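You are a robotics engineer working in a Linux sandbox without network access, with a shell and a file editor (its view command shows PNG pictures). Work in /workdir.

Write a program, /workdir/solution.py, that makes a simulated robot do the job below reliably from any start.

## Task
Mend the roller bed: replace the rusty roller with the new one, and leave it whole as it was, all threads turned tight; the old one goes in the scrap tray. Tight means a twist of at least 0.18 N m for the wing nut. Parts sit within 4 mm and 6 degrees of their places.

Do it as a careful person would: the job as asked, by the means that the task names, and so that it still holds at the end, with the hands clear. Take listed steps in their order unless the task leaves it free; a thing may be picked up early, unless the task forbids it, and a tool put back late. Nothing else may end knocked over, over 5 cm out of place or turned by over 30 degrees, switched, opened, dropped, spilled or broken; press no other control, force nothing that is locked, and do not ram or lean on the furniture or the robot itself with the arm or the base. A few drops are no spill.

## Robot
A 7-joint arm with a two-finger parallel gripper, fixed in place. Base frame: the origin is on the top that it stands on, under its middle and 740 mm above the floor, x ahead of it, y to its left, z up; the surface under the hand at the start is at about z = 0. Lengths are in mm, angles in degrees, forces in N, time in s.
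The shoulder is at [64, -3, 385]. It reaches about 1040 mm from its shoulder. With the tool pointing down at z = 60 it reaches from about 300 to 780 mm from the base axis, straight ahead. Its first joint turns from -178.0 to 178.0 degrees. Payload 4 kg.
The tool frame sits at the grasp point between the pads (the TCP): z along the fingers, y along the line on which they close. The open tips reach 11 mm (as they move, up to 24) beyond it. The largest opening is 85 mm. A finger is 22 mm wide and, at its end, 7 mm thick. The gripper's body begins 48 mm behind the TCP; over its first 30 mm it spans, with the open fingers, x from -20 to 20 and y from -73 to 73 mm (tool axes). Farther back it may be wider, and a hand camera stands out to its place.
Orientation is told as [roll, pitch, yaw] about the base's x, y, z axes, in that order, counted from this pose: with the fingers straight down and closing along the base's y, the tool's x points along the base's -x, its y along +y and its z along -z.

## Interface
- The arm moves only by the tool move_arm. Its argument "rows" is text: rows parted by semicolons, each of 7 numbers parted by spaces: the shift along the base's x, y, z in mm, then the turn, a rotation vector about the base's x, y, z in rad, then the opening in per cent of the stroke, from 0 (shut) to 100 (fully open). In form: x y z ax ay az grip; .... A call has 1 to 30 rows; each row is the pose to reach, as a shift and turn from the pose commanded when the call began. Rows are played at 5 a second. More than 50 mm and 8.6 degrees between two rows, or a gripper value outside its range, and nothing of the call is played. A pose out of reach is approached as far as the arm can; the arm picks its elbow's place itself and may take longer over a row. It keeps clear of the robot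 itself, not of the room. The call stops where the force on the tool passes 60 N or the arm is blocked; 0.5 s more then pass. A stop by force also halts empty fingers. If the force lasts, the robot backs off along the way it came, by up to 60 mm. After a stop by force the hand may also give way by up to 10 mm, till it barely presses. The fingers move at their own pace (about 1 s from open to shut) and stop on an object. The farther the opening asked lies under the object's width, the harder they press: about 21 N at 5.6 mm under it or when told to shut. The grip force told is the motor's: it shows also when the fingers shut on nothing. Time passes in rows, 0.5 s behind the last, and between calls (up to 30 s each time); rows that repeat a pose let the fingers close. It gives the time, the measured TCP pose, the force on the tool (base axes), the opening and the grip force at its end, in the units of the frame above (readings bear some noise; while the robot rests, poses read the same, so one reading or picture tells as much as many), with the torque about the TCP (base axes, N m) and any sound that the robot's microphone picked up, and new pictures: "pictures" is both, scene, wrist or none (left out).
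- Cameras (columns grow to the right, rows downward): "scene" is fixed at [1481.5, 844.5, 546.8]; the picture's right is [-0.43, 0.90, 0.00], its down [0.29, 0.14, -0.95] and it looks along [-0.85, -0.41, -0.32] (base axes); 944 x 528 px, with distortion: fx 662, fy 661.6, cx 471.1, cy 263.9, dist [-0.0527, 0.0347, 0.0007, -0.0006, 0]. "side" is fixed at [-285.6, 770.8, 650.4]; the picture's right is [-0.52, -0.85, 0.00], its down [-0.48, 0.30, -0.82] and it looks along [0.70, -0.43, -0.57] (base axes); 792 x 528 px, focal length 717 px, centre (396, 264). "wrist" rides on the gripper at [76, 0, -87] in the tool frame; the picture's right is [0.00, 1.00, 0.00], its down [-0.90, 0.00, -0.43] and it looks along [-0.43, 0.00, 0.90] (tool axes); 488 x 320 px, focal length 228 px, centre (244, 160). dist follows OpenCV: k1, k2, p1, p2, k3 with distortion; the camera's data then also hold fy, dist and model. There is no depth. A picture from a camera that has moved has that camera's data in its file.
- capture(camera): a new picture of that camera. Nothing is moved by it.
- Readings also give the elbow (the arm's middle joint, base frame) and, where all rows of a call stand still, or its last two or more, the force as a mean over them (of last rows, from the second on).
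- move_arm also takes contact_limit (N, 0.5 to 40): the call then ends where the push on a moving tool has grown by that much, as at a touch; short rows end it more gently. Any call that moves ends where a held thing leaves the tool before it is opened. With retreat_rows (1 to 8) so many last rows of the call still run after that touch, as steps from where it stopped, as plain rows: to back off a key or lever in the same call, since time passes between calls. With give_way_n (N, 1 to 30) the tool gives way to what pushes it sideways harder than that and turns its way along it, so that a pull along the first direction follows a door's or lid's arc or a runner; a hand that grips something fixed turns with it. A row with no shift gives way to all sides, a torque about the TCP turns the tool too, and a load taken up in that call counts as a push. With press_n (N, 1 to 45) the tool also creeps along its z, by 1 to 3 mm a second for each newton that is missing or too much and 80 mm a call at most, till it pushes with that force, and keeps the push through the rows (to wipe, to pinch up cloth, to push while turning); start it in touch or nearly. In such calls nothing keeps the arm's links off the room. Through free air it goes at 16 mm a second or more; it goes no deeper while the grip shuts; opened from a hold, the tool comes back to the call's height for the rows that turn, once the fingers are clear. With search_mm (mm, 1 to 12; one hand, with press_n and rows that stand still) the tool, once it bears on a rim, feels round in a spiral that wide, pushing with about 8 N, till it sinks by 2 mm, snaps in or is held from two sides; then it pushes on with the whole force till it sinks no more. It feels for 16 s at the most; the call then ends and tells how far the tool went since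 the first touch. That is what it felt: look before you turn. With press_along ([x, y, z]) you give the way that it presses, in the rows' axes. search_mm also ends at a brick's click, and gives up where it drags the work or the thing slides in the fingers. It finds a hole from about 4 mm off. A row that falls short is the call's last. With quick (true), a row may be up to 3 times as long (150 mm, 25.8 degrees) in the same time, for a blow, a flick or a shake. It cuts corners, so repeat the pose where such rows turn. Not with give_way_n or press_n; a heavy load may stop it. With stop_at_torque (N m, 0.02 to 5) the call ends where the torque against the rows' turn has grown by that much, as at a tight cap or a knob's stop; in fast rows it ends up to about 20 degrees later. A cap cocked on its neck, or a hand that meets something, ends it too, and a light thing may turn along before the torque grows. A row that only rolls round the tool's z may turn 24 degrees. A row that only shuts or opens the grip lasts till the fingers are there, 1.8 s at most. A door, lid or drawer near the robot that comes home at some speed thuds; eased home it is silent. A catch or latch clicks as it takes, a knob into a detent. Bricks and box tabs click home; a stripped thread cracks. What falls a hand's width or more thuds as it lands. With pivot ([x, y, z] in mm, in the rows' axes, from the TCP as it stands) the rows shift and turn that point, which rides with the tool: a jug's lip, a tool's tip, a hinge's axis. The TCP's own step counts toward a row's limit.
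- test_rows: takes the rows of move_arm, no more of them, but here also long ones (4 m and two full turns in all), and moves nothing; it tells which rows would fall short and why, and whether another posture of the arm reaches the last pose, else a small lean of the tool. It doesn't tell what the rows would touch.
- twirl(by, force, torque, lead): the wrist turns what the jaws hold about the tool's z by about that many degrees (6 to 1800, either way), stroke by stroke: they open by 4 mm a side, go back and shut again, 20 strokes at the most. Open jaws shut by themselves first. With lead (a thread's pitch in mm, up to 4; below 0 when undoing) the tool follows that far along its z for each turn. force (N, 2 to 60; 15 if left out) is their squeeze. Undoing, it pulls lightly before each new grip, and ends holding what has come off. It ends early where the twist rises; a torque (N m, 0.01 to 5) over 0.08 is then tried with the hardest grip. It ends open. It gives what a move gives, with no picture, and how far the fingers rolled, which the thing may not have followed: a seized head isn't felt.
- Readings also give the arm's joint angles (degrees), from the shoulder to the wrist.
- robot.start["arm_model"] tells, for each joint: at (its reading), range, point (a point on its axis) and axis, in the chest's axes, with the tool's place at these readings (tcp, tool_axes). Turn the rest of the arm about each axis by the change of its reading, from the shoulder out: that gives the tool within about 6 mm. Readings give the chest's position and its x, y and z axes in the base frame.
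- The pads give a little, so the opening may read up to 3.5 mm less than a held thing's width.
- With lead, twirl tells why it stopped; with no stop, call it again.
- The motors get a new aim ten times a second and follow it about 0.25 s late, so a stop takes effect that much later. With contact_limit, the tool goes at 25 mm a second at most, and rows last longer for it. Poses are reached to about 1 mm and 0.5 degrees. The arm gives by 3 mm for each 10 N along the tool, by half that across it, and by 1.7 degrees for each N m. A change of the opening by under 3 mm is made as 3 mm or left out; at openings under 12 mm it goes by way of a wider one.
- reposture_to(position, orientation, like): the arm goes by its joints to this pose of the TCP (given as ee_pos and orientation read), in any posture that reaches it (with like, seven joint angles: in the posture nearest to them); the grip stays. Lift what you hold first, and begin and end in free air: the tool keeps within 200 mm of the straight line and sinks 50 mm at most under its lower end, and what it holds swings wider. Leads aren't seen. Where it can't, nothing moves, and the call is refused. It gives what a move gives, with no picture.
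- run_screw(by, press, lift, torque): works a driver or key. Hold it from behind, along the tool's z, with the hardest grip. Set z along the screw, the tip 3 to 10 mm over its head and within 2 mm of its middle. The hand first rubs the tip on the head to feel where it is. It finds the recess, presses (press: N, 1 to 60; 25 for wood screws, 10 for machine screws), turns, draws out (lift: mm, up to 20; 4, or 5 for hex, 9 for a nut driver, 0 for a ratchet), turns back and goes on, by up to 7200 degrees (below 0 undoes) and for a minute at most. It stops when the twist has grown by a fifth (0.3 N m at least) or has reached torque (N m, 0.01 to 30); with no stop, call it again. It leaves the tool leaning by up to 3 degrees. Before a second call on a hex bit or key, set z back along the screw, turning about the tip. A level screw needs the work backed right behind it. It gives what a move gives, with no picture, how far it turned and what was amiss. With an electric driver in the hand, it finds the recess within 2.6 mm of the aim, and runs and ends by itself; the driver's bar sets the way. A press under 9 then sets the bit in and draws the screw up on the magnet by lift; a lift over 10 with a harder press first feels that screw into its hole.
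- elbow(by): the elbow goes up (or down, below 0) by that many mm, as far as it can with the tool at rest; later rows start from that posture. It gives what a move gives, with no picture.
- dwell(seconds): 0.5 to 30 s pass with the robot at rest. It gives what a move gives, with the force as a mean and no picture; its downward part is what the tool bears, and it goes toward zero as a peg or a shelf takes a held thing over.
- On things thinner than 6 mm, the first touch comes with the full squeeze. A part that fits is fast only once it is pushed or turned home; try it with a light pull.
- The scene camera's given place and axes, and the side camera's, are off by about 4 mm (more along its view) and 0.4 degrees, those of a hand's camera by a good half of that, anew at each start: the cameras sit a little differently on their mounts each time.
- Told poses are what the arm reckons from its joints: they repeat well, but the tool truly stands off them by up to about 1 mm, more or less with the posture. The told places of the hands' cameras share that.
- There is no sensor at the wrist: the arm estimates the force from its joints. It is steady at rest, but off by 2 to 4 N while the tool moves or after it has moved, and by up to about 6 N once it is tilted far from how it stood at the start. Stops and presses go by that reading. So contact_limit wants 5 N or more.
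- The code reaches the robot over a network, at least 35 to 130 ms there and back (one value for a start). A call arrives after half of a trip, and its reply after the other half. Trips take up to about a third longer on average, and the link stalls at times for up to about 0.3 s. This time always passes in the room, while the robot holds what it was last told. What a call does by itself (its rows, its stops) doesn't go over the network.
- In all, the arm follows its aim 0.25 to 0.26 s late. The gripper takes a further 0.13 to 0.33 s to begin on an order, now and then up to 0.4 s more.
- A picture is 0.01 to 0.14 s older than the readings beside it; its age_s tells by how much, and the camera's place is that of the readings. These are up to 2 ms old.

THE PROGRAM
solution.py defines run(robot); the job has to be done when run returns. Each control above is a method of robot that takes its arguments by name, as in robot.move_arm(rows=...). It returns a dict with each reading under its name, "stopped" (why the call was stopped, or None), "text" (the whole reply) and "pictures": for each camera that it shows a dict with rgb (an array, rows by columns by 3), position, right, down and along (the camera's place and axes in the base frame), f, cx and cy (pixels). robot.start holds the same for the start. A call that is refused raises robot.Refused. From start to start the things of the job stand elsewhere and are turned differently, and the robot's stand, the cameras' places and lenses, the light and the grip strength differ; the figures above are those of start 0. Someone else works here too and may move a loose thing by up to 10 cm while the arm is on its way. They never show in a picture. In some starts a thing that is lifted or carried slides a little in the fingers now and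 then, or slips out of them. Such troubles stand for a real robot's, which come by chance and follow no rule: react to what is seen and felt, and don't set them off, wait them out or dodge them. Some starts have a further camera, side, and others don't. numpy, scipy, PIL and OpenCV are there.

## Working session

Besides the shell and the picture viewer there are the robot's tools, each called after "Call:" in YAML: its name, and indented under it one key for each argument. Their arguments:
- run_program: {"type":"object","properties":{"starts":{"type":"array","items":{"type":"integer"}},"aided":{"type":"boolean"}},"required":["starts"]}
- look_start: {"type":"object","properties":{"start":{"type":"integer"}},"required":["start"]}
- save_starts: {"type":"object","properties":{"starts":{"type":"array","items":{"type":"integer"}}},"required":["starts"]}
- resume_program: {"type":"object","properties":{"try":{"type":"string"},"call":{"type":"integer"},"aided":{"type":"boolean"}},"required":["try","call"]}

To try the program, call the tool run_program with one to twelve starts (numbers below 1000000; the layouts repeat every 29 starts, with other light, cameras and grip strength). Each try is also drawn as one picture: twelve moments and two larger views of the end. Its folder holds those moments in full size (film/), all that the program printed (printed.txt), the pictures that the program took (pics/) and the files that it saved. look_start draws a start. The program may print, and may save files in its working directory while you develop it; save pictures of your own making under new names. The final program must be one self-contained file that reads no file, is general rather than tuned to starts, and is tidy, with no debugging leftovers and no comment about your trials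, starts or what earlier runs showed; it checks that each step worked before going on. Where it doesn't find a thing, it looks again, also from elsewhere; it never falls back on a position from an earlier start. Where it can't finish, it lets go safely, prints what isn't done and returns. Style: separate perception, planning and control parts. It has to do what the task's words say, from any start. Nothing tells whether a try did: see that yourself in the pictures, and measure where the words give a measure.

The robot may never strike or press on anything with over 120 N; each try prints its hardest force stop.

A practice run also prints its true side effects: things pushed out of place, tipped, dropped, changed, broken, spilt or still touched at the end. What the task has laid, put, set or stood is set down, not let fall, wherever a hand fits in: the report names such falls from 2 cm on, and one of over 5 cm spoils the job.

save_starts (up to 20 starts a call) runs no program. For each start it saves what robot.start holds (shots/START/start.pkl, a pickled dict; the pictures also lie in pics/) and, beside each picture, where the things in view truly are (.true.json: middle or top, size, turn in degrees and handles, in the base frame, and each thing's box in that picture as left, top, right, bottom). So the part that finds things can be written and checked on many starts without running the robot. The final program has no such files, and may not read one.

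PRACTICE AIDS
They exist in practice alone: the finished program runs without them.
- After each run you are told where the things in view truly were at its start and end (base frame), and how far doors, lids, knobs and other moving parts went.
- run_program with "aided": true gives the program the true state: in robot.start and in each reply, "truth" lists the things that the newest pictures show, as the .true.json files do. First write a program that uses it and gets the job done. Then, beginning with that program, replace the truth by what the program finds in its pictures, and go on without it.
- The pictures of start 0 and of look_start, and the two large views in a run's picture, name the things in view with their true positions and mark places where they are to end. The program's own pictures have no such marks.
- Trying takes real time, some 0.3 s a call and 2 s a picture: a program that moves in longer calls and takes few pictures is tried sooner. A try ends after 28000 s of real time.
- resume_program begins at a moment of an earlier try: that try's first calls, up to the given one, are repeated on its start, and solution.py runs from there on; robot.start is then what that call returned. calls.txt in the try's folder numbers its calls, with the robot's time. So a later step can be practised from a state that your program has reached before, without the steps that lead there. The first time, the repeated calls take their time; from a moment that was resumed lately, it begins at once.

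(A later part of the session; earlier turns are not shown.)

```bash
cd /workdir && cat src/20_plan.py
```

```text
# ======================================================================================
# Planning: reach, room and paths
# ======================================================================================

TOOL_DOWN = np.diag([-1.0, 1.0, -1.0])
SHOULDER, WRIST_TO_TCP = np.array([60.0, 0.0, 385.0]), 309.5
LEAST_REACH, EASY_REACH, MOST_REACH, MOST_WRIST_ANGLE = 262.0, 700.0, 722.0, 135.0
HOVER = 45.0


def bearing(point):
    return float(np.degrees(np.arctan2(point[1] - SHOULDER[1], point[0] - SHOULDER[0])))


def hand_down(point, heading):
    """The tool pointing down, with its camera side toward `heading`."""
    return Pose(point, turn("z", heading + 180) @ TOOL_DOWN)


def wrist_angle(tool):
    """About how far the last joint stands from the middle of its range."""
    return wrap(tool.yaw - bearing(tool.p))


def strain(tool):
    """How hard a pose is for the arm: 0 if easy, infinite if it is out of reach."""
    wrist = tool((0, 0, -WRIST_TO_TCP))
    reach, angle = np.linalg.norm(wrist - SHOULDER), abs(wrist_angle(tool))
    least = LEAST_REACH + (40 if 75 < bearing(wrist) < 135 else 0)
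    if np.hypot(*(wrist - SHOULDER)[:2]) < least or reach > MOST_REACH or angle > MOST_WRIST_ANGLE:
        return np.inf
    return 0.5 * max(0.0, reach - EASY_REACH) + 0.3 * max(0.0, least + 40 - reach) + 0.5 * max(0.0, angle - 100)


class Solids:
    """Boxes, stacked for quick tests."""

    def __init__(self, boxes):
        self.centres = np.array([box.frame((box.low + box.high) / 2) for box in boxes])
        self.axes = np.array([box.frame.R for box in boxes])
        self.halves = np.array([(box.high - box.low) / 2 for box in boxes])

    def gap(self, pose, fixed):
        """The least gap between these boxes, riding on a pose, and fixed ones; below 0 if they meet."""
        axes = pose.R @ self.axes
        apart = fixed.centres - pose(self.centres)[:, None]
        cosines = np.abs(axes.transpose(0, 2, 1)[:, None] @ fixed.axes)
        own = np.abs(apart @ axes) - self.halves[:, None] - np.einsum("mfab,fb->mfa", cosines, fixed.halves)
        other = (np.abs(np.einsum("mfi,fib->mfb", apart, fixed.axes)) - fixed.halves
                 - np.einsum("mfab,ma->mfb", cosines, self.halves))
        return float(np.maximum(own.max(-1), other.max(-1)).min())


class World:
    """What is known of the work place."""

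    def __init__(self):
        self.bed = self.bench = None
        self.fixed, self.things, self.blocked = list(STAND_BOXES), [], []

    def boxes(self, *without):
        return self.fixed + [box for thing in self.things if thing not in without for box in thing.boxes]

    def obstacles(self, *without):
        """All that the hand has to keep clear of, the bench top included."""
        return Solids(self.boxes(*without) + [Box.standing(4000, 4000, 0, foot=-100)])


def line(start, end, step=30.0):
    """Poses along a straight move."""
    count = int(max(1, np.ceil(start.distance(end) / step), np.ceil(start.angle(end) / 7)))
    return [start.toward(end, k / count) for k in range(1, count + 1)]


def arc(start, end, step=30.0):
    """Poses along a move around the shoulder that turns the wrist the way its range allows."""
    swing = wrap(bearing(end.p) - bearing(start.p))
    spin = swing + wrist_angle(end) - wrist_angle(start)

    def swung(pose, around, about):
        return Pose(SHOULDER + turn("z", around) @ (pose.p - SHOULDER), turn("z", about) @ pose.R)

    rest = swung(end, -swing, -spin)
    radius = max(np.linalg.norm((pose.p - SHOULDER)[:2]) for pose in (start, end))
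    length = np.hypot(start.distance(rest), np.radians(swing) * radius)
    count = int(max(1, np.ceil(length / step), np.ceil((abs(spin) + start.angle(rest)) / 7)))
    return [swung(start.toward(rest, t), swing * t, spin * t) for t in np.arange(1, count + 1) / count]


def plan_route(start, end, riding, obstacles):
    """The legs of the lowest free way from one pose to another: up, across and down."""
    riding, best = Solids(riding), (-np.inf, None)
    for height in np.arange(max(start.p[2], end.p[2]), 460, 10):
        above_start, above_end = start.at_height(height), end.at_height(height)
        across = arc(above_start, above_end, 12)
        wanted = min(10.0, riding.gap(start, obstacles), riding.gap(end, obstacles)) - 0.5
        spare = min(riding.gap(pose, obstacles) for pose in across) - wanted
        best = max(best, (spare, (above_start, above_end)), key=lambda option: option[0])
        if spare >= 0:
            break
    if best[0] < -5:
        raise Trouble("there is no free way for the hand")
    above_start, above_end = best[1]
    legs = [(start, line(start, above_start)), (above_start, arc(above_start, above_end)), (above_end, line(above_end, end))]
    return [poses for begin, poses in legs if not begin.near(poses[-1], 0.2, 0.1)]


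def cheapest(options, extra):
    """Of (cost, option) pairs, the one whose cost with the dearer test `extra` is least; (inf, None) if none will do."""
    best, least = None, np.inf
    for cost, option in sorted(options, key=lambda pair: pair[0]):
        if cost >= least:
            break
        cost += extra(option)
        if cost < least:
            best, least = option, cost
    return least, best


def tightness(gap, least, easy):
    """The cost of a gap: 0 from `easy` on, infinite below `least`."""
    return np.inf if gap < least else 4.0 * max(0.0, easy - gap)


def open_above(body, pose, obstacles):
    """Whether a body can come straight down to a pose."""
    return all(body.gap(pose.raised(height), obstacles) > 3 for height in (20, 45, 70, 95, 130))


def plan_look(point, distance, heading, riding, obstacles):
    """A pose from which the hand camera sees a point, with the hand as near in line with `heading` as may be."""
    options, riding = [], Solids(riding)
    outward = turn("z", bearing(point))
    for spin, lean, more in itertools.product(range(-180, 180, 30), (0, -12, 12, -24, -36), (0, 40, 80, 130, 200)):
        axes = outward @ turn("y", lean) @ outward.T @ hand_down(point, heading + spin).R
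        tool = Pose(point, axes).backed(distance + more)
        options.append((0.2 * abs(wrap(spin, 180)) + 0.02 * abs(wrist_angle(tool)) + 2 * abs(lean) + 0.5 * more + strain(tool), tool))
    return cheapest(options, lambda tool: tightness(riding.gap(tool, obstacles), 12, 12))[1]


# ======================================================================================
# Planning: grips and places
# ======================================================================================

@dataclass
class Grip:
    """A way to take a thing: its pose, turned as its symmetry allows, and its pose in the tool's frame."""
    pose: Pose
    hold: Pose
    opening: float

    @property
    def tool(self):
        return self.pose @ self.hold.inverse()


def usual_hold(kind, along=0.0, higher=0.0, pitch=0.0):
    return hand_down(np.add(kind.grip, (along, 0, higher)), 0).turned("y", pitch).inverse()


def usual_opening(kind):
    return kind.width + (14 if kind.round else 18)


def alike(kind, pose):
    """(cost, pose) for the poses in which a thing looks the same."""
    rolls = range(-39, 40, 3) if kind.round else [0]
    return [(1.5 * abs(roll) + flip / 18, pose.turned("z", flip).turned("x", roll)) for flip in (0, 180) for roll in rolls]


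def level(kind, pose):
    """A roller's pose with its frame turned upright about its axis."""
    return pose.turned("x", -np.degrees(np.arctan2(pose.R[2, 1], pose.R[2, 2]))) if kind.round else pose


def hand_cost(tool, opening, obstacles):
    """The cost of bringing the open hand to a pose along its axis."""
    hand = Solids(hand_boxes(opening))
    room = min(hand.gap(tool.backed(back), obstacles) + 0.1 * back for back in (0, 15, 30, HOVER))
    return tightness(room, 1.0, 5.0)


def plan_grip(world, thing, onward):
    """The best free grip of a thing, or None. `onward(hold)` is the cost of what is to follow."""
    kind, obstacles, options, later = thing.kind, world.obstacles(thing), [], {}
    shifts = [0] if thing.seated else {NUT: [0], GUIDE: [0, 25, -25, 50], BRIDGE: [0, 20, -32, -52]}.get(kind, range(0, 49, 12))
    for along, higher, pitch in itertools.product(shifts, (0, 5) if kind.round else (0,), (0, -10, 10, -20, 20)):
        hold = usual_hold(kind, along, higher, pitch)
        tool = hold.inverse()
        for cost, pose in alike(kind, thing.pose):
            cost += abs(along) * (1 if kind.round else 4) + 2 * higher + 2.5 * abs(pitch)
            cost += strain(pose @ tool) + strain((pose @ tool).backed(HOVER))
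            options += [(cost + 2 * less, Grip(pose, hold, usual_opening(kind) - less)) for less in (0, 4, 8)]

    def extra(grip):
        cost = hand_cost(grip.tool, grip.opening, obstacles)
        if cost < np.inf and grip.hold not in later:
            later[grip.hold] = min(300.0, onward(grip.hold))
        return cost + later.get(grip.hold, 0.0)

    return cheapest(options, extra)[1]


def plan_setting(world, thing, hold, goal):
    """The cost and the pose, alike to `goal`, in which a held thing is best set down."""
    obstacles, tool = world.obstacles(thing), hold.inverse()
    options = [(cost + strain(pose @ tool) + strain((pose @ tool).raised(70)), pose) for cost, pose in alike(thing.kind, goal)]
    return cheapest(options, lambda pose: hand_cost(pose @ tool, thing.kind.width + 10, obstacles))


def plan_parking(world, thing, near):
    """A free place on the bench for a thing that leaves room for the others and for the hand at each.

    It is to be near, and the way there is to lead over bare bench, where a slip does no harm.
    """
    kind, bench = thing.kind, world.bench
    others = [other for other in world.things if other is not thing]
    waiting = [box for other in others if other.parking for box in moved(other.kind.boxes, other.parking)]
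    hands = [box for other in others if other.kind.width for pose in (other.pose, other.parking) if pose
             for box in moved(finger_boxes(usual_opening(other.kind)), pose @ usual_hold(other.kind).inverse())]
    boxes = world.boxes(*([] if thing.seated else [thing])) + waiting + world.blocked
    bed = moved([Box.standing(GUIDE_SIZE[0], 2 * RAIL_Y, RAIL_TOP)], world.bed)
    room, edge = bench.room_map(boxes + bed), bench.distance_map(bench.top)
    unsafe = ((bench.room_map(world.boxes(thing) + bed) < 20) | (edge < 35)).astype(np.float32)

    centres = disc(world.bed.p, 460, 8)
    centres = centres[(read(room, bench.cells(centres)) > 15) & (read(edge, bench.cells(centres)) > 20)]
    ways = near.p + (centres - near.p)[:, None] * np.linspace(0, 1, 24)[:, None]
    far = np.linalg.norm((centres - near.p)[:, :2], axis=1) * (1 + 2.5 * read(unsafe, bench.cells(ways)).mean(1))
    yaws = np.arange(-90, 90, 30 if kind is NUT else 7.5)
    poses = with_yaws(centres, near.yaw + yaws)
    half = np.max([box.high for box in kind.boxes], 0)
    spine = bench.cells(placed(poses, grid(np.linspace(-1, 1, 13) * (half[0] - half[1] / 2), [0], [0])))
    spare_room, spare_edge = (read(distances, spine).min(1) - half[1] for distances in (room, edge))
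    bare = read(bench.bare.astype(np.float32), spine).mean(1)
    costs = (np.add.outer(far, 0.6 * np.abs(yaws)).ravel()
             + 4 * np.maximum(0, 32 - spare_room) + 4 * np.maximum(0, 50 - spare_edge) + 400 * (1 - bare))
    fit = (spare_room > 7) & (spare_edge > 12) & (bare > 0.6)

    obstacles, hands, body = Solids(boxes), Solids(hands), Solids(kind.boxes)
    hand = Solids(hand_boxes(usual_opening(kind)))
    grips = [(8 * abs(pitch), Pose.flat(0, 0, flip) @ usual_hold(kind, pitch=pitch).inverse())
             for flip in (0, 180) for pitch in (0, -20, 20)]

    def extra(row):
        pose = Pose.flat(*row, kind.lying_z)
        tools = [(cost + strain(pose @ tool) + strain((pose @ tool).raised(130)), pose @ tool) for cost, tool in grips]
        cost, tool = min(tools, key=lambda pair: pair[0])
        if cost == np.inf or body.gap(pose, hands) < 5 or not open_above(body, pose, obstacles):
            return np.inf
        return 2 * cost + tightness(hand.gap(tool, obstacles), 6, 20)

    _, best = cheapest(zip(costs[fit], poses[fit]), extra)
    if best is None:
        raise Trouble(f"there is no free place for the {kind.name}")
    return Pose.flat(*best, kind.lying_z)


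def plan_scrapping(world, roller, hold, tray):
    """The cost and the pose in which a held roller is let go in the tray, as low as the leaning hand allows."""
    hand, body, tool = Solids(hand_boxes(roller.kind.width + 8)), Solids(ROLLER_BOXES), hold.inverse()
    obstacles, around, walls = world.obstacles(roller), Solids(world.boxes(roller, tray)), Solids(tray.boxes[:4])
    options = []
    for along, across, yaw in itertools.product((0, -8, 8, -16, 16, -22, 22), range(-32, 33, 8), (0, -10, 10)):
        goal = tray.pose @ Pose.flat(along, across, yaw, TRAY_FLOOR + ROLLER_RADIUS)
        cost = abs(along) + 0.5 * abs(across) + 2 * abs(yaw) + tightness(body.gap(goal, walls), 2.5, 12)
        if cost < np.inf and open_above(body, goal, around):
            options += [(cost + more + strain(pose @ tool) + strain((pose @ tool).raised(HOVER)), pose)
                        for more, pose in alike(roller.kind, goal)]
    options = [(cost + 4 * lift, pose.raised(lift)) for cost, pose in options if cost < np.inf for lift in range(0, 18, 2)]
    return cheapest(options, lambda pose: tightness(hand.gap(pose @ tool, obstacles), 1.5, 3))
```

```bash
cd /workdir && cat src/30_control.py src/40_hand.py
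```

```text
# ======================================================================================
# Control
# ======================================================================================

def tool_pose(reading):
    R = Rotation.from_euler("xyz", reading["orientation"], degrees=True).as_matrix()
    return Pose(reading["ee_pos"], R @ TOOL_DOWN)


class Arm:
    """Moves the tool to poses in the base frame. `pose` is where it is, `aim` where it was told to be."""

    STROKE, MOST_ROWS = 85.0, 30
    STILL = (np.zeros(3), np.zeros(3))

    def __init__(self, robot):
        self.robot, self.mount = robot, np.zeros(6)
        self.note(robot.start)
        self.aim, self.samples = self.pose, 1
        self.opening = min(self.width, self.STROKE)

    def note(self, reading):
        self.reading, self.pose = reading, tool_pose(reading)
        self.width, self.twist = reading["gripper_width"], reading["wrist_torque"][2]

    def play(self, steps, **options):
        """One call; steps are (shift, rotation vector) from the aim. True if the last one was reached."""
        grip = float(np.clip(100 * self.opening / self.STROKE, 0, 100))
        rows = ";".join(" ".join(f"{v:.4f}" for v in (*shift, *spin, grip)) for shift, spin in steps)
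        self.note(self.robot.move_arm(rows=rows, **options))
        shift, spin = steps[-1]
        goal = Pose(self.aim.p + shift, Rotation.from_rotvec(spin).as_matrix() @ self.aim.R)
        stopped = self.reading["stopped"]
        if not stopped and goal.near(self.pose, 10, 5):
            self.aim = goal
            return True
        if "row's line" in (stopped or "") and np.any(shift):
            self.aim = self.aim.toward(goal, np.dot(self.pose.p - self.aim.p, shift) / np.dot(shift, shift))
        else:
            self.aim, self.samples = self.pose, 1
        return False

    def settle(self):
        """After a move through free air: let the measured pose correct what is known of the aim."""
        self.samples = min(self.samples + 1, 6)
        self.aim = self.aim.toward(self.pose, 1 / self.samples)

    def follow(self, poses, **options):
        """Pass through closely spaced poses. True if the last one was reached."""
        poses = list(poses)
        while poses:
            steps = []
            while poses and len(steps) < self.MOST_ROWS and (not steps or self.aim.angle(poses[0]) < 170):
                pose = poses.pop(0)
                steps.append((pose.p - self.aim.p, Rotation.from_matrix(pose.R @ self.aim.R.T).as_rotvec()))
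            if not self.play(steps, **options):
                return False
        return True

    def move(self, target):
        return self.follow(line(self.aim, target))

    def feel(self, target, force):
        """Move straight and slowly, stopping at a push of this force. True if the target was reached."""
        return self.follow(line(self.aim, target), contact_limit=force)

    def roll(self, degrees, rise=0.0, step=20.0, **options):
        """Turn the upright tool about its axis, anticlockwise from above. True if it got all the way."""
        count = int(np.ceil(abs(degrees) / step))
        return self.play([(np.array([0, 0, rise * t]), np.array([0, 0, np.radians(degrees * t)]))
                          for t in np.arange(1, count + 1) / count], **options)

    def set_opening(self, opening):
        """Drive the fingers to an opening and wait till they rest; returns their width."""
        self.opening = opening
        for _ in range(3):
            before = self.width
            self.play([self.STILL])
            if abs(self.width - opening) < 3.5 or abs(self.width - before) < 0.3 or (opening == 0 and self.gripping):
                break
        return self.width

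    @property
    def gripping(self):
        return self.reading["grip_force"] > 12

    def look(self):
        """What the hand camera sees past the fingers."""
        self.play([self.STILL], pictures="wrist")
        return View(self.reading["pictures"]["wrist"], self.mount).without(moved(finger_boxes(self.width), self.pose))

    def fixed_views(self):
        """New pictures of the cameras in the room."""
        return [View(self.robot.capture(camera=name)["pictures"][name]) for name in self.robot.start["pictures"] if name != "wrist"]


# ======================================================================================
# Skills: looking, taking and putting
# ======================================================================================

class Worker:
    """Handles things with the arm, checks each step and keeps the world up to date."""

    OVERVIEW_Z = 370.0
    TOUCH, PUSH = 8.0, 12.0
    NUDGES = [(0, 0, 0), (0, 0, 0), (0.9, 0, 0), (-0.9, 0, 0), (0, 0.9, 0), (0, -0.9, 0), (0, 0, 0.5), (0, 0, -0.5),
              (1.8, 0, 0), (-1.8, 0, 0), (0, 1.8, 0), (0, -1.8, 0)]

    def __init__(self, arm, world):
        self.arm, self.world = arm, world
        self.held = self.hold = None

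    # ---- moving and looking ----

    def riding(self):
        return hand_boxes(self.arm.width) + (moved(self.held.kind.boxes, self.hold) if self.held else [])

    def check_hold(self):
        """Raise Dropped if the fingers have lost what they held."""
        if self.held and self.arm.width < self.held.kind.width - 5:
            thing, self.held = self.held, None
            below = level(thing.kind, self.arm.pose @ self.hold)
            thing.pose = Pose.flat(*below.p[:2], below.yaw, thing.kind.lying_z)
            raise Dropped(f"the {thing.kind.name} slipped out of the fingers")

    def travel(self, target):
        for leg in plan_route(self.arm.aim, target, self.riding(), self.world.obstacles(self.held)):
            arrived = self.arm.follow(leg)
            self.check_hold()
            if not arrived:
                raise Trouble(f"the hand did not get through ({self.arm.reading['stopped']})")
            self.arm.settle()

    def feel(self, target, force):
        arrived = self.arm.feel(target, force)
        self.check_hold()
        return arrived

    def look_for(self, thing):
        """A view in which all else that is known is left out."""
        boxes = self.world.boxes(thing, self.held) + (moved(self.held.kind.boxes, self.arm.pose @ self.hold) if self.held else [])
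        view = self.arm.look()
        self.check_hold()
        beside = [box for box in boxes if box.points()[:, 2].max() > thing.pose.p[2] + 8]
        return view.without(beside)

    def look_from(self, point, distance, heading, thing):
        tool = plan_look(point, distance, heading, self.riding(), self.world.obstacles(self.held))
        if tool is None:
            return None
        self.travel(tool)
        return self.look_for(thing)

    def locate(self, thing):
        """Find a thing that is not where it was: from above that place, from higher up, then from all around."""
        last = thing.pose
        looks = [(last.p, 190, 170), (last.p, 330, 300)]
        looks += [(self.world.bed(offset), 300, 240) for offset in grid((-260, 0, 260), (-130, 190), [0])]
        for point, distance, radius in looks:
            view = self.look_from(point, distance, last.yaw + 90, thing)
            found = view and search([view], thing.kind, point, radius)
            if not found:
                continue
            thing.pose = found.turned("z", 180) if abs(wrap(found.yaw - last.yaw)) > 90 else found
            second = self.look_from(found.p, 130, found.yaw + 60, thing)
            found = recheck([view, second], thing.kind, thing.pose) if second else thing.pose
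            if found:
                thing.pose = found
                return
            thing.pose = last
        raise Trouble(f"the {thing.kind.name} is nowhere to be seen")

    def inspect(self):
        """See how the held thing lies in the fingers now. False if that is not clear."""
        view = self.arm.look()
        self.check_hold()
        hold = find_in_hand(view, self.arm.pose, self.held.kind, self.hold)
        if hold:
            self.hold = hold
        return hold is not None

    # ---- taking ----

    def still_there(self, thing, grip, distance):
        """Look at a thing that is about to be taken, and correct the grip if it lies nearly as expected."""
        if thing.seated:
            return True
        seen = recheck([self.look_for(thing)], thing.kind, grip.pose)
        if seen is None or not seen.near(grip.pose, distance, 15 if thing.kind is NUT else 4):
            return False
        grip.pose, thing.pose = seen, level(thing.kind, seen)
        return True

    def take(self, thing, onward):
        """Grip a thing and lift it clear. `onward(hold)` is the cost of what is to follow."""
        for _ in range(5):
            grip = plan_grip(self.world, thing, onward)
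            if grip is None:
                raise Trouble(f"the hand cannot get at the {thing.kind.name}")
            self.arm.set_opening(grip.opening)
            self.travel(grip.tool.backed(HOVER))
            if self.still_there(thing, grip, 7):
                self.arm.move(grip.tool.backed(HOVER - 10))
                self.arm.feel(grip.tool, self.PUSH)
                if self.arm.pose.distance(grip.tool) < 3.5 and self.still_there(thing, grip, 4):
                    if abs(self.arm.set_opening(0) - thing.kind.width) < 3:
                        self.held, self.hold = thing, self.arm.pose.inverse() @ grip.pose
                        self.inspect()
                        self.lift()
                        return
                    self.arm.set_opening(grip.opening)
                self.arm.move(grip.tool.backed(HOVER))
            if not thing.seated:
                self.locate(thing)
        raise Trouble(f"the {thing.kind.name} could not be gripped")

    @staticmethod
    def entry_height(thing):
        """How far over its seat a part is free of the bed."""
        return 35.0 if thing.kind.round else STUD_TOP + 6 - thing.seat.p[2]

    def lift(self):
        thing, start = self.held, self.arm.aim
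        height = self.entry_height(thing) if thing.seated else HOVER
        thing.pose = copy.copy(thing.pose)
        for x, y, _ in self.NUDGES:
            if self.feel(start.shifted((x, y, height)), 25):
                return
            self.arm.move(self.arm.aim.raised(-2))
        raise Trouble(f"the {thing.kind.name} is stuck")

    # ---- putting ----

    def let_go(self, spare=10.0):
        """Open the fingers a little and draw the hand back."""
        thing, self.held = self.held, None
        thing.pose = level(thing.kind, self.arm.pose @ self.hold)
        self.arm.set_opening(thing.kind.width + spare)
        self.arm.move(self.arm.aim.backed(HOVER))

    def hover_over(self, goal, height):
        """Bring the held thing over a goal; returns the pose, alike to the goal, that it is to take, or None."""
        _, pose = plan_setting(self.world, self.held, self.hold, goal)
        if pose:
            self.travel((pose @ self.hold.inverse()).raised(height))
        return pose

    def park(self):
        """Set the held thing down on a free place of the bench."""
        thing = self.held
        self.inspect()
        for _ in range(4):
            thing.parking = thing.parking or plan_parking(self.world, thing, thing.pose)
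            pose = self.hover_over(thing.parking, HOVER)
            if pose:
                self.inspect()
                tool = pose @ self.hold.inverse()
                self.arm.move(tool.raised(HOVER - 5))
                for _ in range(3):
                    if self.feel(tool.raised(-4), self.TOUCH) or self.arm.pose.p[2] < tool.p[2] + 1.5:
                        break
                self.inspect()
                if (self.arm.pose @ self.hold).p[2] < pose.p[2] + (10 if thing.kind is NUT else 5):
                    self.let_go()
                    thing.pose = Pose.flat(*thing.pose.p[:2], thing.pose.yaw, thing.kind.lying_z)
                    return
                self.arm.move(tool.raised(HOVER))
            self.world.blocked += moved(thing.kind.boxes, thing.parking)
            thing.parking = None
        raise Trouble(f"the {thing.kind.name} could not be set down")

    def insert(self, goal, height):
        """Lower the held part from this height into a goal on the bed. True once it is there."""
        pose = self.inspect() and self.hover_over(goal, height)
        if not pose:
            return False
        above = height
        for x, y, yaw in self.NUDGES:
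            if not self.inspect():
                break
            tool = (pose @ Pose.flat(x, y, yaw)) @ self.hold.inverse()
            self.feel(tool.raised(above), 25)
            self.feel(tool.raised(-4), self.PUSH)
            self.inspect()
            above = (self.arm.pose @ self.hold).p[2] - pose.p[2]
            if above < 2.5:
                return True
            above += 4
            self.feel(self.arm.aim.raised(4), 25)
        self.feel((pose @ self.hold.inverse()).raised(height), 25)
        return False

    def sits_well(self, thing):
        """Whether a part is seen to lie in its seat."""
        pose, quality = fit_edges([self.arm.look()], thing.kind.outline, thing.pose, (4, 4, 4, 0, 2, 2))
        seat = thing.seat.turned("z", 180) if abs(wrap(pose.yaw - thing.seat.yaw)) > 90 else thing.seat
        return quality > 0.55 and level(thing.kind, pose).near(seat, 5 if thing.kind.round else 3.5, 3)
```

```bash
cd /workdir && cat src/45_nuts.py src/50_job.py; cat dev.py dev_drop.py
```

```text
# ======================================================================================
# Skills: the wing nuts
# ======================================================================================

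class NutTurner:
    """Turns a wing nut on its stud in half turns of the wrist, gripping the hub along the wings."""

    SWING, OPENING = 90.0, 50.0
    THREAD_ANGLE = 360 * (THREAD_TOP - BRIDGE_TOP) / PITCH
    AIMED_TWIST, LEAST_TWIST = 0.6, 0.35

    def __init__(self, worker, nut):
        self.worker, self.arm, self.nut = worker, worker.arm, nut

    def tool_at(self, angle, foot):
        """The tool at a wrist angle, on the nut with its foot at this height."""
        stud = self.nut.seat.p
        return hand_down((stud[0], stud[1], max(foot, stud[2]) + NUT.grip[2]), bearing(stud) + angle)

    def grip(self):
        if not 13 < self.arm.set_opening(0) < NUT_SIZE[0] + 3:
            raise Dropped("the wing nut is not between the fingers")

    def regrip(self, angle, foot):
        """Let go, turn the wrist back to an angle and take the nut again."""
        self.worker.held = None
        self.arm.set_opening(self.OPENING)
        if self.arm.roll(angle - wrist_angle(self.arm.aim)):
            self.arm.settle()
        self.arm.move(self.tool_at(angle, foot))
        self.grip()

    def rises(self):
        """Whether the nut follows a light pull; if it does not, the hand goes back down."""
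        aim, before = self.arm.aim, self.arm.pose.p[2]
        self.arm.move(aim.raised(3))
        if self.arm.pose.p[2] - before > 1.2:
            return True
        self.arm.move(aim)
        return False

    def undo(self):
        """Turn the nut off its thread and lift it off the stud."""
        arm, worker, foot = self.arm, self.worker, self.nut.seat.p[2]
        arm.set_opening(self.OPENING)
        worker.travel(self.tool_at(0, foot).raised(HOVER))
        wings = find_wings(arm.look(), self.nut.seat)
        angle = wrap(wings - bearing(self.nut.seat.p) + 10, 180) - 10
        worker.travel(self.tool_at(angle, foot).raised(HOVER))
        arm.feel(self.tool_at(angle, foot), worker.PUSH)
        if arm.pose.distance(self.tool_at(angle, foot)) > 3.5:
            raise Trouble("the fingers do not get down to the wing nut")
        self.grip()
        turned = 0.0
        while turned < 2 * self.THREAD_ANGLE:
            stroke = self.SWING - angle
            if not arm.roll(stroke, PITCH * stroke / 360, step=20 if turned else 10, stop_at_torque=2.0):
                raise Trouble("the wing nut is seized")
            turned, angle = turned + stroke, -self.SWING
            foot = min(foot + PITCH * stroke / 360, THREAD_TOP)
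            if turned > 0.7 * self.THREAD_ANGLE and self.rises() and self.lift_off(foot):
                return
            self.regrip(angle, foot)
        raise Trouble("the wing nut does not come off")

    def lift_off(self, foot):
        worker, aim = self.worker, self.arm.aim
        worker.held, worker.hold = self.nut, usual_hold(NUT)
        self.nut.pose = self.nut.seat.at_height(foot)
        if worker.feel(aim.at_height(STUD_TOP + 12 + NUT.grip[2]), worker.PUSH):
            return True
        self.arm.move(aim.raised(-3))
        return False

    def put_on(self):
        """Set the held nut on its stud and turn it till the thread has caught. False if it is still in the hand."""
        arm, worker = self.arm, self.worker
        goal = self.tool_at(self.SWING, THREAD_TOP) @ worker.hold
        if not worker.insert(Pose.flat(*self.nut.seat.p[:2], goal.yaw, THREAD_TOP), STUD_TOP + 8 - THREAD_TOP):
            return False
        for attempt in range(3):
            if attempt:
                self.regrip(self.SWING, THREAD_TOP)
                arm.move(arm.aim.raised(-1.2))
                worker.held, worker.hold = self.nut, usual_hold(NUT)
            stud, start = (arm.aim @ worker.hold).p, arm.aim
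            stroke = wrist_angle(start) + self.SWING
            arm.follow([Pose(stud + turn("z", -a) @ (start.p - stud) - (0, 0, PITCH * a / 360), turn("z", -a) @ start.R)
                        for a in np.linspace(0, stroke, 25)[1:]], stop_at_torque=0.6)
            worker.check_hold()
            if not self.rises():
                worker.held, self.nut.pose = None, self.nut.seat
                return True
            arm.move(arm.aim.raised(-3))
        worker.feel(arm.aim.raised(20), 25)
        return False

    def tighten(self):
        """Turn a nut that has caught down the thread till it is tight."""
        arm, turned = self.arm, 90.0
        while turned < 2 * self.THREAD_ANGLE:
            self.regrip(self.SWING, THREAD_TOP - PITCH * turned / 360)
            step = 20 if turned < 0.8 * self.THREAD_ANGLE else 8
            arm.roll(-2 * self.SWING, -PITCH / 2, step, stop_at_torque=0.45)
            while arm.twist < self.AIMED_TWIST and wrist_angle(arm.aim) > 5 - self.SWING:
                arm.roll(-5, stop_at_torque=0.5)
            turned += self.SWING - wrist_angle(arm.aim)
            if arm.twist >= self.AIMED_TWIST:
                held_against = arm.twist
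                arm.set_opening(self.OPENING)
                if held_against - arm.twist > self.LEAST_TWIST:
                    arm.move(arm.aim.raised(HOVER))
                    if turned < 0.7 * self.THREAD_ANGLE:
                        raise Trouble("the wing nut jams before it is down")
                    return
        raise Trouble("the wing nut does not get tight")


# ======================================================================================
# The job
# ======================================================================================

class Job:
    def __init__(self, robot):
        self.arm, self.world = Arm(robot), World()
        self.worker = Worker(self.arm, self.world)
        self.nuts, self.guides = [], []
        self.bridge = self.rusty = self.new = self.tray = None

    # ---- taking stock ----

    def overview(self, point, angle):
        """A view from high over a point, or None if the arm cannot get there."""
        arm = self.arm
        outward = unit((point - SHOULDER) * (1, 1, 0))
        radius = np.clip(np.linalg.norm((point - SHOULDER)[:2]), 330, 630)
        tool = hand_down(SHOULDER + radius * outward, bearing(point) + angle).at_height(Worker.OVERVIEW_Z)
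        if not (arm.move(arm.aim.at_height(Worker.OVERVIEW_Z)) and arm.follow(arc(arm.aim, tool, 45))):
            return None
        arm.settle()
        return arm.look()

    def first_sight_of_bed(self):
        arm = self.arm
        views = [View(picture) for picture in arm.robot.start["pictures"].values()]
        for _ in range(2):
            places = [pose.p for pose in spot_bed(views)[:3]]
            places += [SHOULDER + turn("z", swing) @ (arm.aim.p - SHOULDER) for swing in (0, -25, 25)]
            for place in places:
                view = self.overview(place, 0)
                bed = view and find_bed(view)
                if bed:
                    return bed
            views = arm.fixed_views()
        raise Trouble("the roller bed is nowhere to be seen")

    def find_around_bed(self, views, kind, needed):
        """A thing that stands around the bed; if it is needed and not in the views, look from other places."""
        bed, known = self.world.bed, self.world.boxes()
        pose = search([view.without(known) for view in views], kind, bed.p, 560 if kind is TRAY else 460)
        for offset in grid((-250, 250), (-100, 150), [0]) if needed else ():
            view = None if pose else self.overview(bed(offset), 0)
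            pose = pose or (view and search([view.without(known)], kind, bed(offset), 330))
        if needed and not pose:
            raise Trouble(f"the {kind.name} is nowhere to be seen")
        return pose and Thing(kind, pose)

    def survey(self):
        """Find the bed and all around it, and plan where the parts that come off will wait."""
        arm, world = self.arm, self.world
        arm.set_opening(Arm.STROKE)
        bed = self.first_sight_of_bed()
        views = [view for view in (self.overview(bed.p, angle) for angle in (-95, 0, 95)) if view]
        bed, arm.mount = calibrate(views, bed)
        self.take_stock(views, bed)
        for nut, angle in zip(self.nuts, (70, -70)):
            self.worker.travel(hand_down(nut.pose.p + (0, 0, 60), bearing(nut.pose.p) + angle))
            views.append(arm.look())
        bed, arm.mount = calibrate(views, bed)
        self.take_stock(views, bed)
        world.bench = Bench(views, bed)
        for thing in self.guides + [self.bridge] + self.nuts:
            thing.parking = plan_parking(world, thing, thing.pose)

    def take_stock(self, views, bed):
        def part(kind, x, y, yaw, z):
            seat = bed @ Pose.flat(x, y, yaw, z)
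            return Thing(kind, seat, seat)

        world, slot = self.world, find_rusty_slot(views, bed)
        self.nuts = [part(NUT, 0, y, 0, BRIDGE_TOP) for y in (-RAIL_Y, RAIL_Y)]
        self.guides = [part(GUIDE, 0, y, 0, RAIL_TOP) for y in (-RAIL_Y, RAIL_Y)]
        self.bridge, self.rusty = part(BRIDGE, 0, 0, 90, GUIDE_TOP), part(RUSTY_ROLLER, slot, 0, 90, SLOT_Z)
        world.bed, world.things = bed, self.nuts + self.guides + [self.bridge, self.rusty]
        world.fixed = STAND_BOXES + moved(FRAME_BOXES, bed)
        world.fixed += [box for x in SLOTS_X if x != slot for box in part(NEW_ROLLER, x, 0, 90, SLOT_Z).boxes]
        found = {}
        for kind in (LEAFLET, TRAY, NEW_ROLLER, REST):
            found[kind] = self.find_around_bed(views, kind, needed=kind in (TRAY, NEW_ROLLER))
            world.things += [found[kind]] if found[kind] else []
        self.tray, self.new = found[TRAY], found[NEW_ROLLER]
        self.new.seat = self.rusty.seat
        if not found[REST] and self.new.pose.p[2] > ROLLER_RADIUS + 4:
            world.things.append(Thing(REST, self.new.pose.at_height(0)))

    # ---- the steps ----

    def persist(self, thing, step):
        """Do a step till it has worked, finding the thing again whenever it slips out of the fingers."""
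        for _ in range(6):
            try:
                if step(thing):
                    return
            except Dropped:
                self.arm.set_opening(usual_opening(thing.kind))
                self.arm.move(self.arm.aim.backed(HOVER))
                self.worker.locate(thing)
        raise Trouble(f"too many tries with the {thing.kind.name}")

    def setting_cost(self, thing, goal):
        return lambda hold: plan_setting(self.world, thing, hold, goal)[0]

    def remove(self, thing):
        if thing.kind is NUT and thing.seated:
            NutTurner(self.worker, thing).undo()
        else:
            self.worker.take(thing, self.setting_cost(thing, thing.parking))
        self.worker.park()
        return True

    def scrap(self, roller):
        worker, world, tray = self.worker, self.world, self.tray
        if self.in_tray(roller.pose):
            return True
        worker.take(roller, lambda hold: plan_scrapping(world, roller, hold, tray)[0])
        for _ in range(4):
            worker.inspect()
            _, pose = plan_scrapping(world, roller, worker.hold, tray)
            if pose is None:
                raise Trouble("the scrap tray is out of reach")
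            worker.travel((pose @ worker.hold.inverse()).raised(HOVER))
            seen = recheck([worker.look_for(tray)], TRAY, tray.pose)
            if seen and seen.near(tray.pose, 4, 2):
                worker.inspect()
                tool = pose @ worker.hold.inverse()
                worker.feel(tool, worker.TOUCH)
                if self.arm.pose.p[2] > tool.p[2] + 2:
                    worker.feel(tool, worker.TOUCH)
                if self.arm.pose.p[2] < tool.p[2] + 4:
                    worker.let_go(spare=8)
                    return self.in_tray(roller.pose)
                self.arm.move(tool.raised(HOVER))
            if seen:
                tray.pose = seen
            else:
                worker.locate(tray)
        raise Trouble("the rusty roller could not be laid in the tray")

    def in_tray(self, pose):
        return bool(np.all(np.abs(self.tray.pose.local(pose.p)) < np.multiply(TRAY_SIZE, (0.5, 0.5, 1.2))))

    def fit(self, thing):
        worker = self.worker
        worker.take(thing, self.setting_cost(thing, thing.seat))
        if not worker.insert(thing.seat, worker.entry_height(thing)):
            worker.park()
            return False
        worker.let_go()
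        if worker.sits_well(thing):
            thing.pose, thing.parking = thing.seat, None
        return thing.seated

    def fasten(self, nut):
        turner = NutTurner(self.worker, nut)
        self.worker.take(nut, lambda hold: 0.0)
        if not turner.put_on():
            self.worker.park()
            return False
        turner.tighten()
        nut.parking = None
        return True

    def steps(self):
        """What is to be done, in order: (in words, thing, step)."""
        return ([("take off a wing nut", nut, self.remove) for nut in self.nuts]
                + [("take off the bridge", self.bridge, self.remove)]
                + [("take off a side guide", guide, self.remove) for guide in self.guides]
                + [("lay the rusty roller in the scrap tray", self.rusty, self.scrap),
                   ("fit the new roller", self.new, self.fit)]
                + [("put back a side guide", guide, self.fit) for guide in self.guides]
                + [("put back the bridge", self.bridge, self.fit)]
                + [("turn a wing nut on and tight", nut, self.fasten) for nut in self.nuts])

    def withdraw(self):
        """Set down what is held, open the fingers and take the hand up and clear."""
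        arm, worker = self.arm, self.worker
        if worker.held:
            try:
                worker.park()
            except Trouble:
                arm.feel(arm.aim.at_height(NUT.grip[2]), worker.TOUCH)
        arm.set_opening(min(arm.width + 15, Arm.STROKE))
        arm.feel(arm.aim.backed(HOVER), 25)
        arm.move(arm.aim.at_height(max(arm.aim.p[2], 300)))

    def run(self):
        to_do = [("find the things and mend the bed",)]
        try:
            self.survey()
            to_do = self.steps()
            while to_do:
                self.persist(*to_do[0][1:])
                to_do.pop(0)
        except (Trouble, self.arm.robot.Refused) as trouble:
            print(f"Stopped: {trouble}. Not done: " + "; ".join(step[0] for step in to_do) + ".")
        else:
            print("The roller bed is mended.")
        self.withdraw()


def run(robot):
    Job(robot).run()


# ---- development logging ----
import time as _time, pickle as _pickle, traceback as _tb
np.set_printoptions(precision=1, suppress=True, linewidth=220)
_L = open('log.txt', 'w'); _S = dict(depth=0, n=0, job=None, looks=[], ev=[])
def _log(*a): print('  ' * _S['depth'] + ' '.join(str(x) for x in a), file=_L, flush=True)
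def _p(p):
    if p is None or p is False: return str(p)
    return '%s%s' % (p.p, Rotation.from_matrix(p.R).as_euler('xyz', degrees=True))
def _h(h): return 'None' if h is None else '%s%s' % (h.p, Rotation.from_matrix(TOOL_DOWN.T @ turn('z', 180) @ h.R).as_rotvec(degrees=True))
_note = Arm.note
def _note2(self, r):
    _note(self, r); _S['n'] += 1
    if _S['n'] > 1 and (r['stopped'] or r.get('sounds') or r.get('sound')):
        _log('#%d t%.0f' % (_S['n'] - 1, r['t']), self.pose.p, 'F', r['force'], 'Tz', self.twist, 'w', self.width, (r['stopped'] or '')[:110], r.get('sounds') or r.get('sound') or '')
Arm.note = _note2
_play = Arm.play
def _play2(self, *a, **k):
    r = _play(self, *a, **k)
    if not r and not self.reading['stopped']: _log('SHORT #%d' % (_S['n'] - 1), _p(self.pose), self.reading['text'][:420].replace('\n', ' | '))
    return r
Arm.play = _play2
_look = Arm.look
def _look2(self):
    v = _look(self); w = _S['job'].worker
    _S['looks'].append(dict(n=_S['n'] - 1, pic={k: x for k, x in self.reading['pictures']['wrist'].items() if k != 'rgb'}, mount=self.mount, tool=(self.pose.p, self.pose.R), width=self.width,
        truth=self.reading.get('truth'), held=w.held and w.held.kind.name, hold=w.held and (w.hold.p, w.hold.R)))
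    return v
Arm.look = _look2
def _true(kind, pose):
    T = _S['job'].arm.reading.get('truth') or []
    name = {'bridge': 'gauge bridge'}.get(kind.name, kind.name)
    T = [t for t in T if t['name'] == name]
    if not T or pose is None: return ''
    c = pose((0, 0, 0 if kind.round else kind.boxes[0].high[2] / 2))
    t = min(T, key=lambda t: np.linalg.norm(c - t['centre']))
    return 'ERR %s yaw %.1f tilt %s' % (c - t['centre'], wrap(pose.yaw - t['yaw'] - (0 if kind in (NUT, GUIDE) else 90), 180), t['tilt'])
def _wrap(cls, name, show=None):
    f = getattr(cls, name)
    def g(self, *a, **k):
        th = [x for x in a if isinstance(x, Thing)]
        _log('>', name, th[0].kind.name if th else '', '#%d' % (_S['n'] - 1)); _S['depth'] += 1
        if name in ('locate',): _S['ev'].append('locate %s #%d' % (th[0].kind.name, _S['n'] - 1))
        try:
            r = f(self, *a, **k)
            if show: _log('=', show(self, r, *a))
            return r
        except Exception as e:
            _log('!', repr(e)); raise
        finally: _S['depth'] -= 1
    setattr(cls, name, g)
def _after(cls, name, show):
    f = getattr(cls, name)
    def g(self, *a, **k):
        _S['q'] = 0; r = f(self, *a, **k); _log(name, '#%d' % (_S['n'] - 1), show(self, r, *a)); return r
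    setattr(cls, name, g)
_fit = fit_edges
def fit_edges(*a, **k):
    r = _fit(*a, **k); _S['q'] = max(r[1], _S.get('q', 0)); return r
_after(Worker, 'inspect', lambda s, r: '%s q%.2f %s %s' % (r, _S['q'], _h(s.hold), _true(s.held.kind, s.arm.pose @ s.hold)))
_after(Worker, 'still_there', lambda s, r, t, g, d: '%s q%.2f %s %s' % (r, _S['q'], _p(g.pose), _true(t.kind, g.pose)))
_after(Worker, 'sits_well', lambda s, r, t: '%s q%.2f %s' % (r, _S['q'], _true(t.kind, t.seat)))
_after(NutTurner, 'rises', lambda s, r: '%s %s' % (r, s.arm.pose.p))
_after(NutTurner, 'grip', lambda s, r: '%s w%s' % (s.arm.pose.p - s.nut.seat.p, s.arm.width))
for _n in ('take', 'park', 'let_go', 'lift'): _wrap(Worker, _n)
_wrap(Worker, 'insert', lambda s, r, *a: r)
_wrap(Worker, 'locate', lambda s, r, t: '%s %s' % (_p(t.pose), _true(t.kind, t.pose)))
for _n in ('undo', 'put_on', 'tighten'): _wrap(NutTurner, _n, lambda s, r: r)
for _n in ('remove', 'scrap', 'fit', 'fasten'): _wrap(Job, _n, lambda s, r, t: r)
_wrap(Job, 'survey', lambda s, r: '%s mount %s\n' % (_p(s.world.bed), s.arm.mount) + '\n'.join('    %s %s -> %s' % (t.kind.name, _p(t.pose), _p(t.parking)) for t in s.world.things))
_ch = Worker.check_hold
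def _ch2(self):
    try: _ch(self)
    except Dropped as e:
        _S['ev'].append('DROP %s #%d z%.0f' % (str(e)[4:16], _S['n'] - 1, self.arm.pose.p[2])); raise
Worker.check_hold = _ch2
def run(robot):
    _S['job'] = Job(robot)
    try: _S['job'].run()
    except Exception: print(_tb.format_exc()[-700:])
    print('; '.join(_S['ev']), 'calls', _S['n'], 't', _S['job'].arm.reading['t'])
    _pickle.dump(_S['looks'], open('looks.pkl', 'wb'))

# ---- induced drops (development) ----
_R = np.random.default_rng(); _D = dict(left=None, who=None, count={})
_follow = Arm.follow
def _follow2(self, poses, **k):
    w = _S['job'].worker; poses = list(poses)
    if w.held is None or 'stop_at_torque' in k:
        if w.held is None: _D['who'] = None
        return _follow(self, poses, **k)
    if _D['who'] is not w.held:
        _D['who'] = w.held; n = _D['count'].get(w.held, 0)
        _D['left'] = _R.uniform(0, 400) if _R.random() < CHANCE and n < MOST and w.held.kind.name in WHICH else 1e9
    at = self.aim
    for i, p in enumerate(poses):
        d = at.distance(p)
        if d > _D['left']:
            _follow(self, poses[:i] + [at.toward(p, _D['left'] / d)], **k)
            _D['count'][w.held] = _D['count'].get(w.held, 0) + 1; _D['left'] = 1e9
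            self.opening = self.width + 14
            rest = poses[i:i + 3]; rest = rest if rest[-1].p[2] >= self.aim.p[2] - 1 else [self.aim]
            _follow(self, rest); self.play([self.STILL] * 2); self.set_opening(0)
            return False
        _D['left'] -= d; at = p
    return _follow(self, poses, **k)
Arm.follow = _follow2
```

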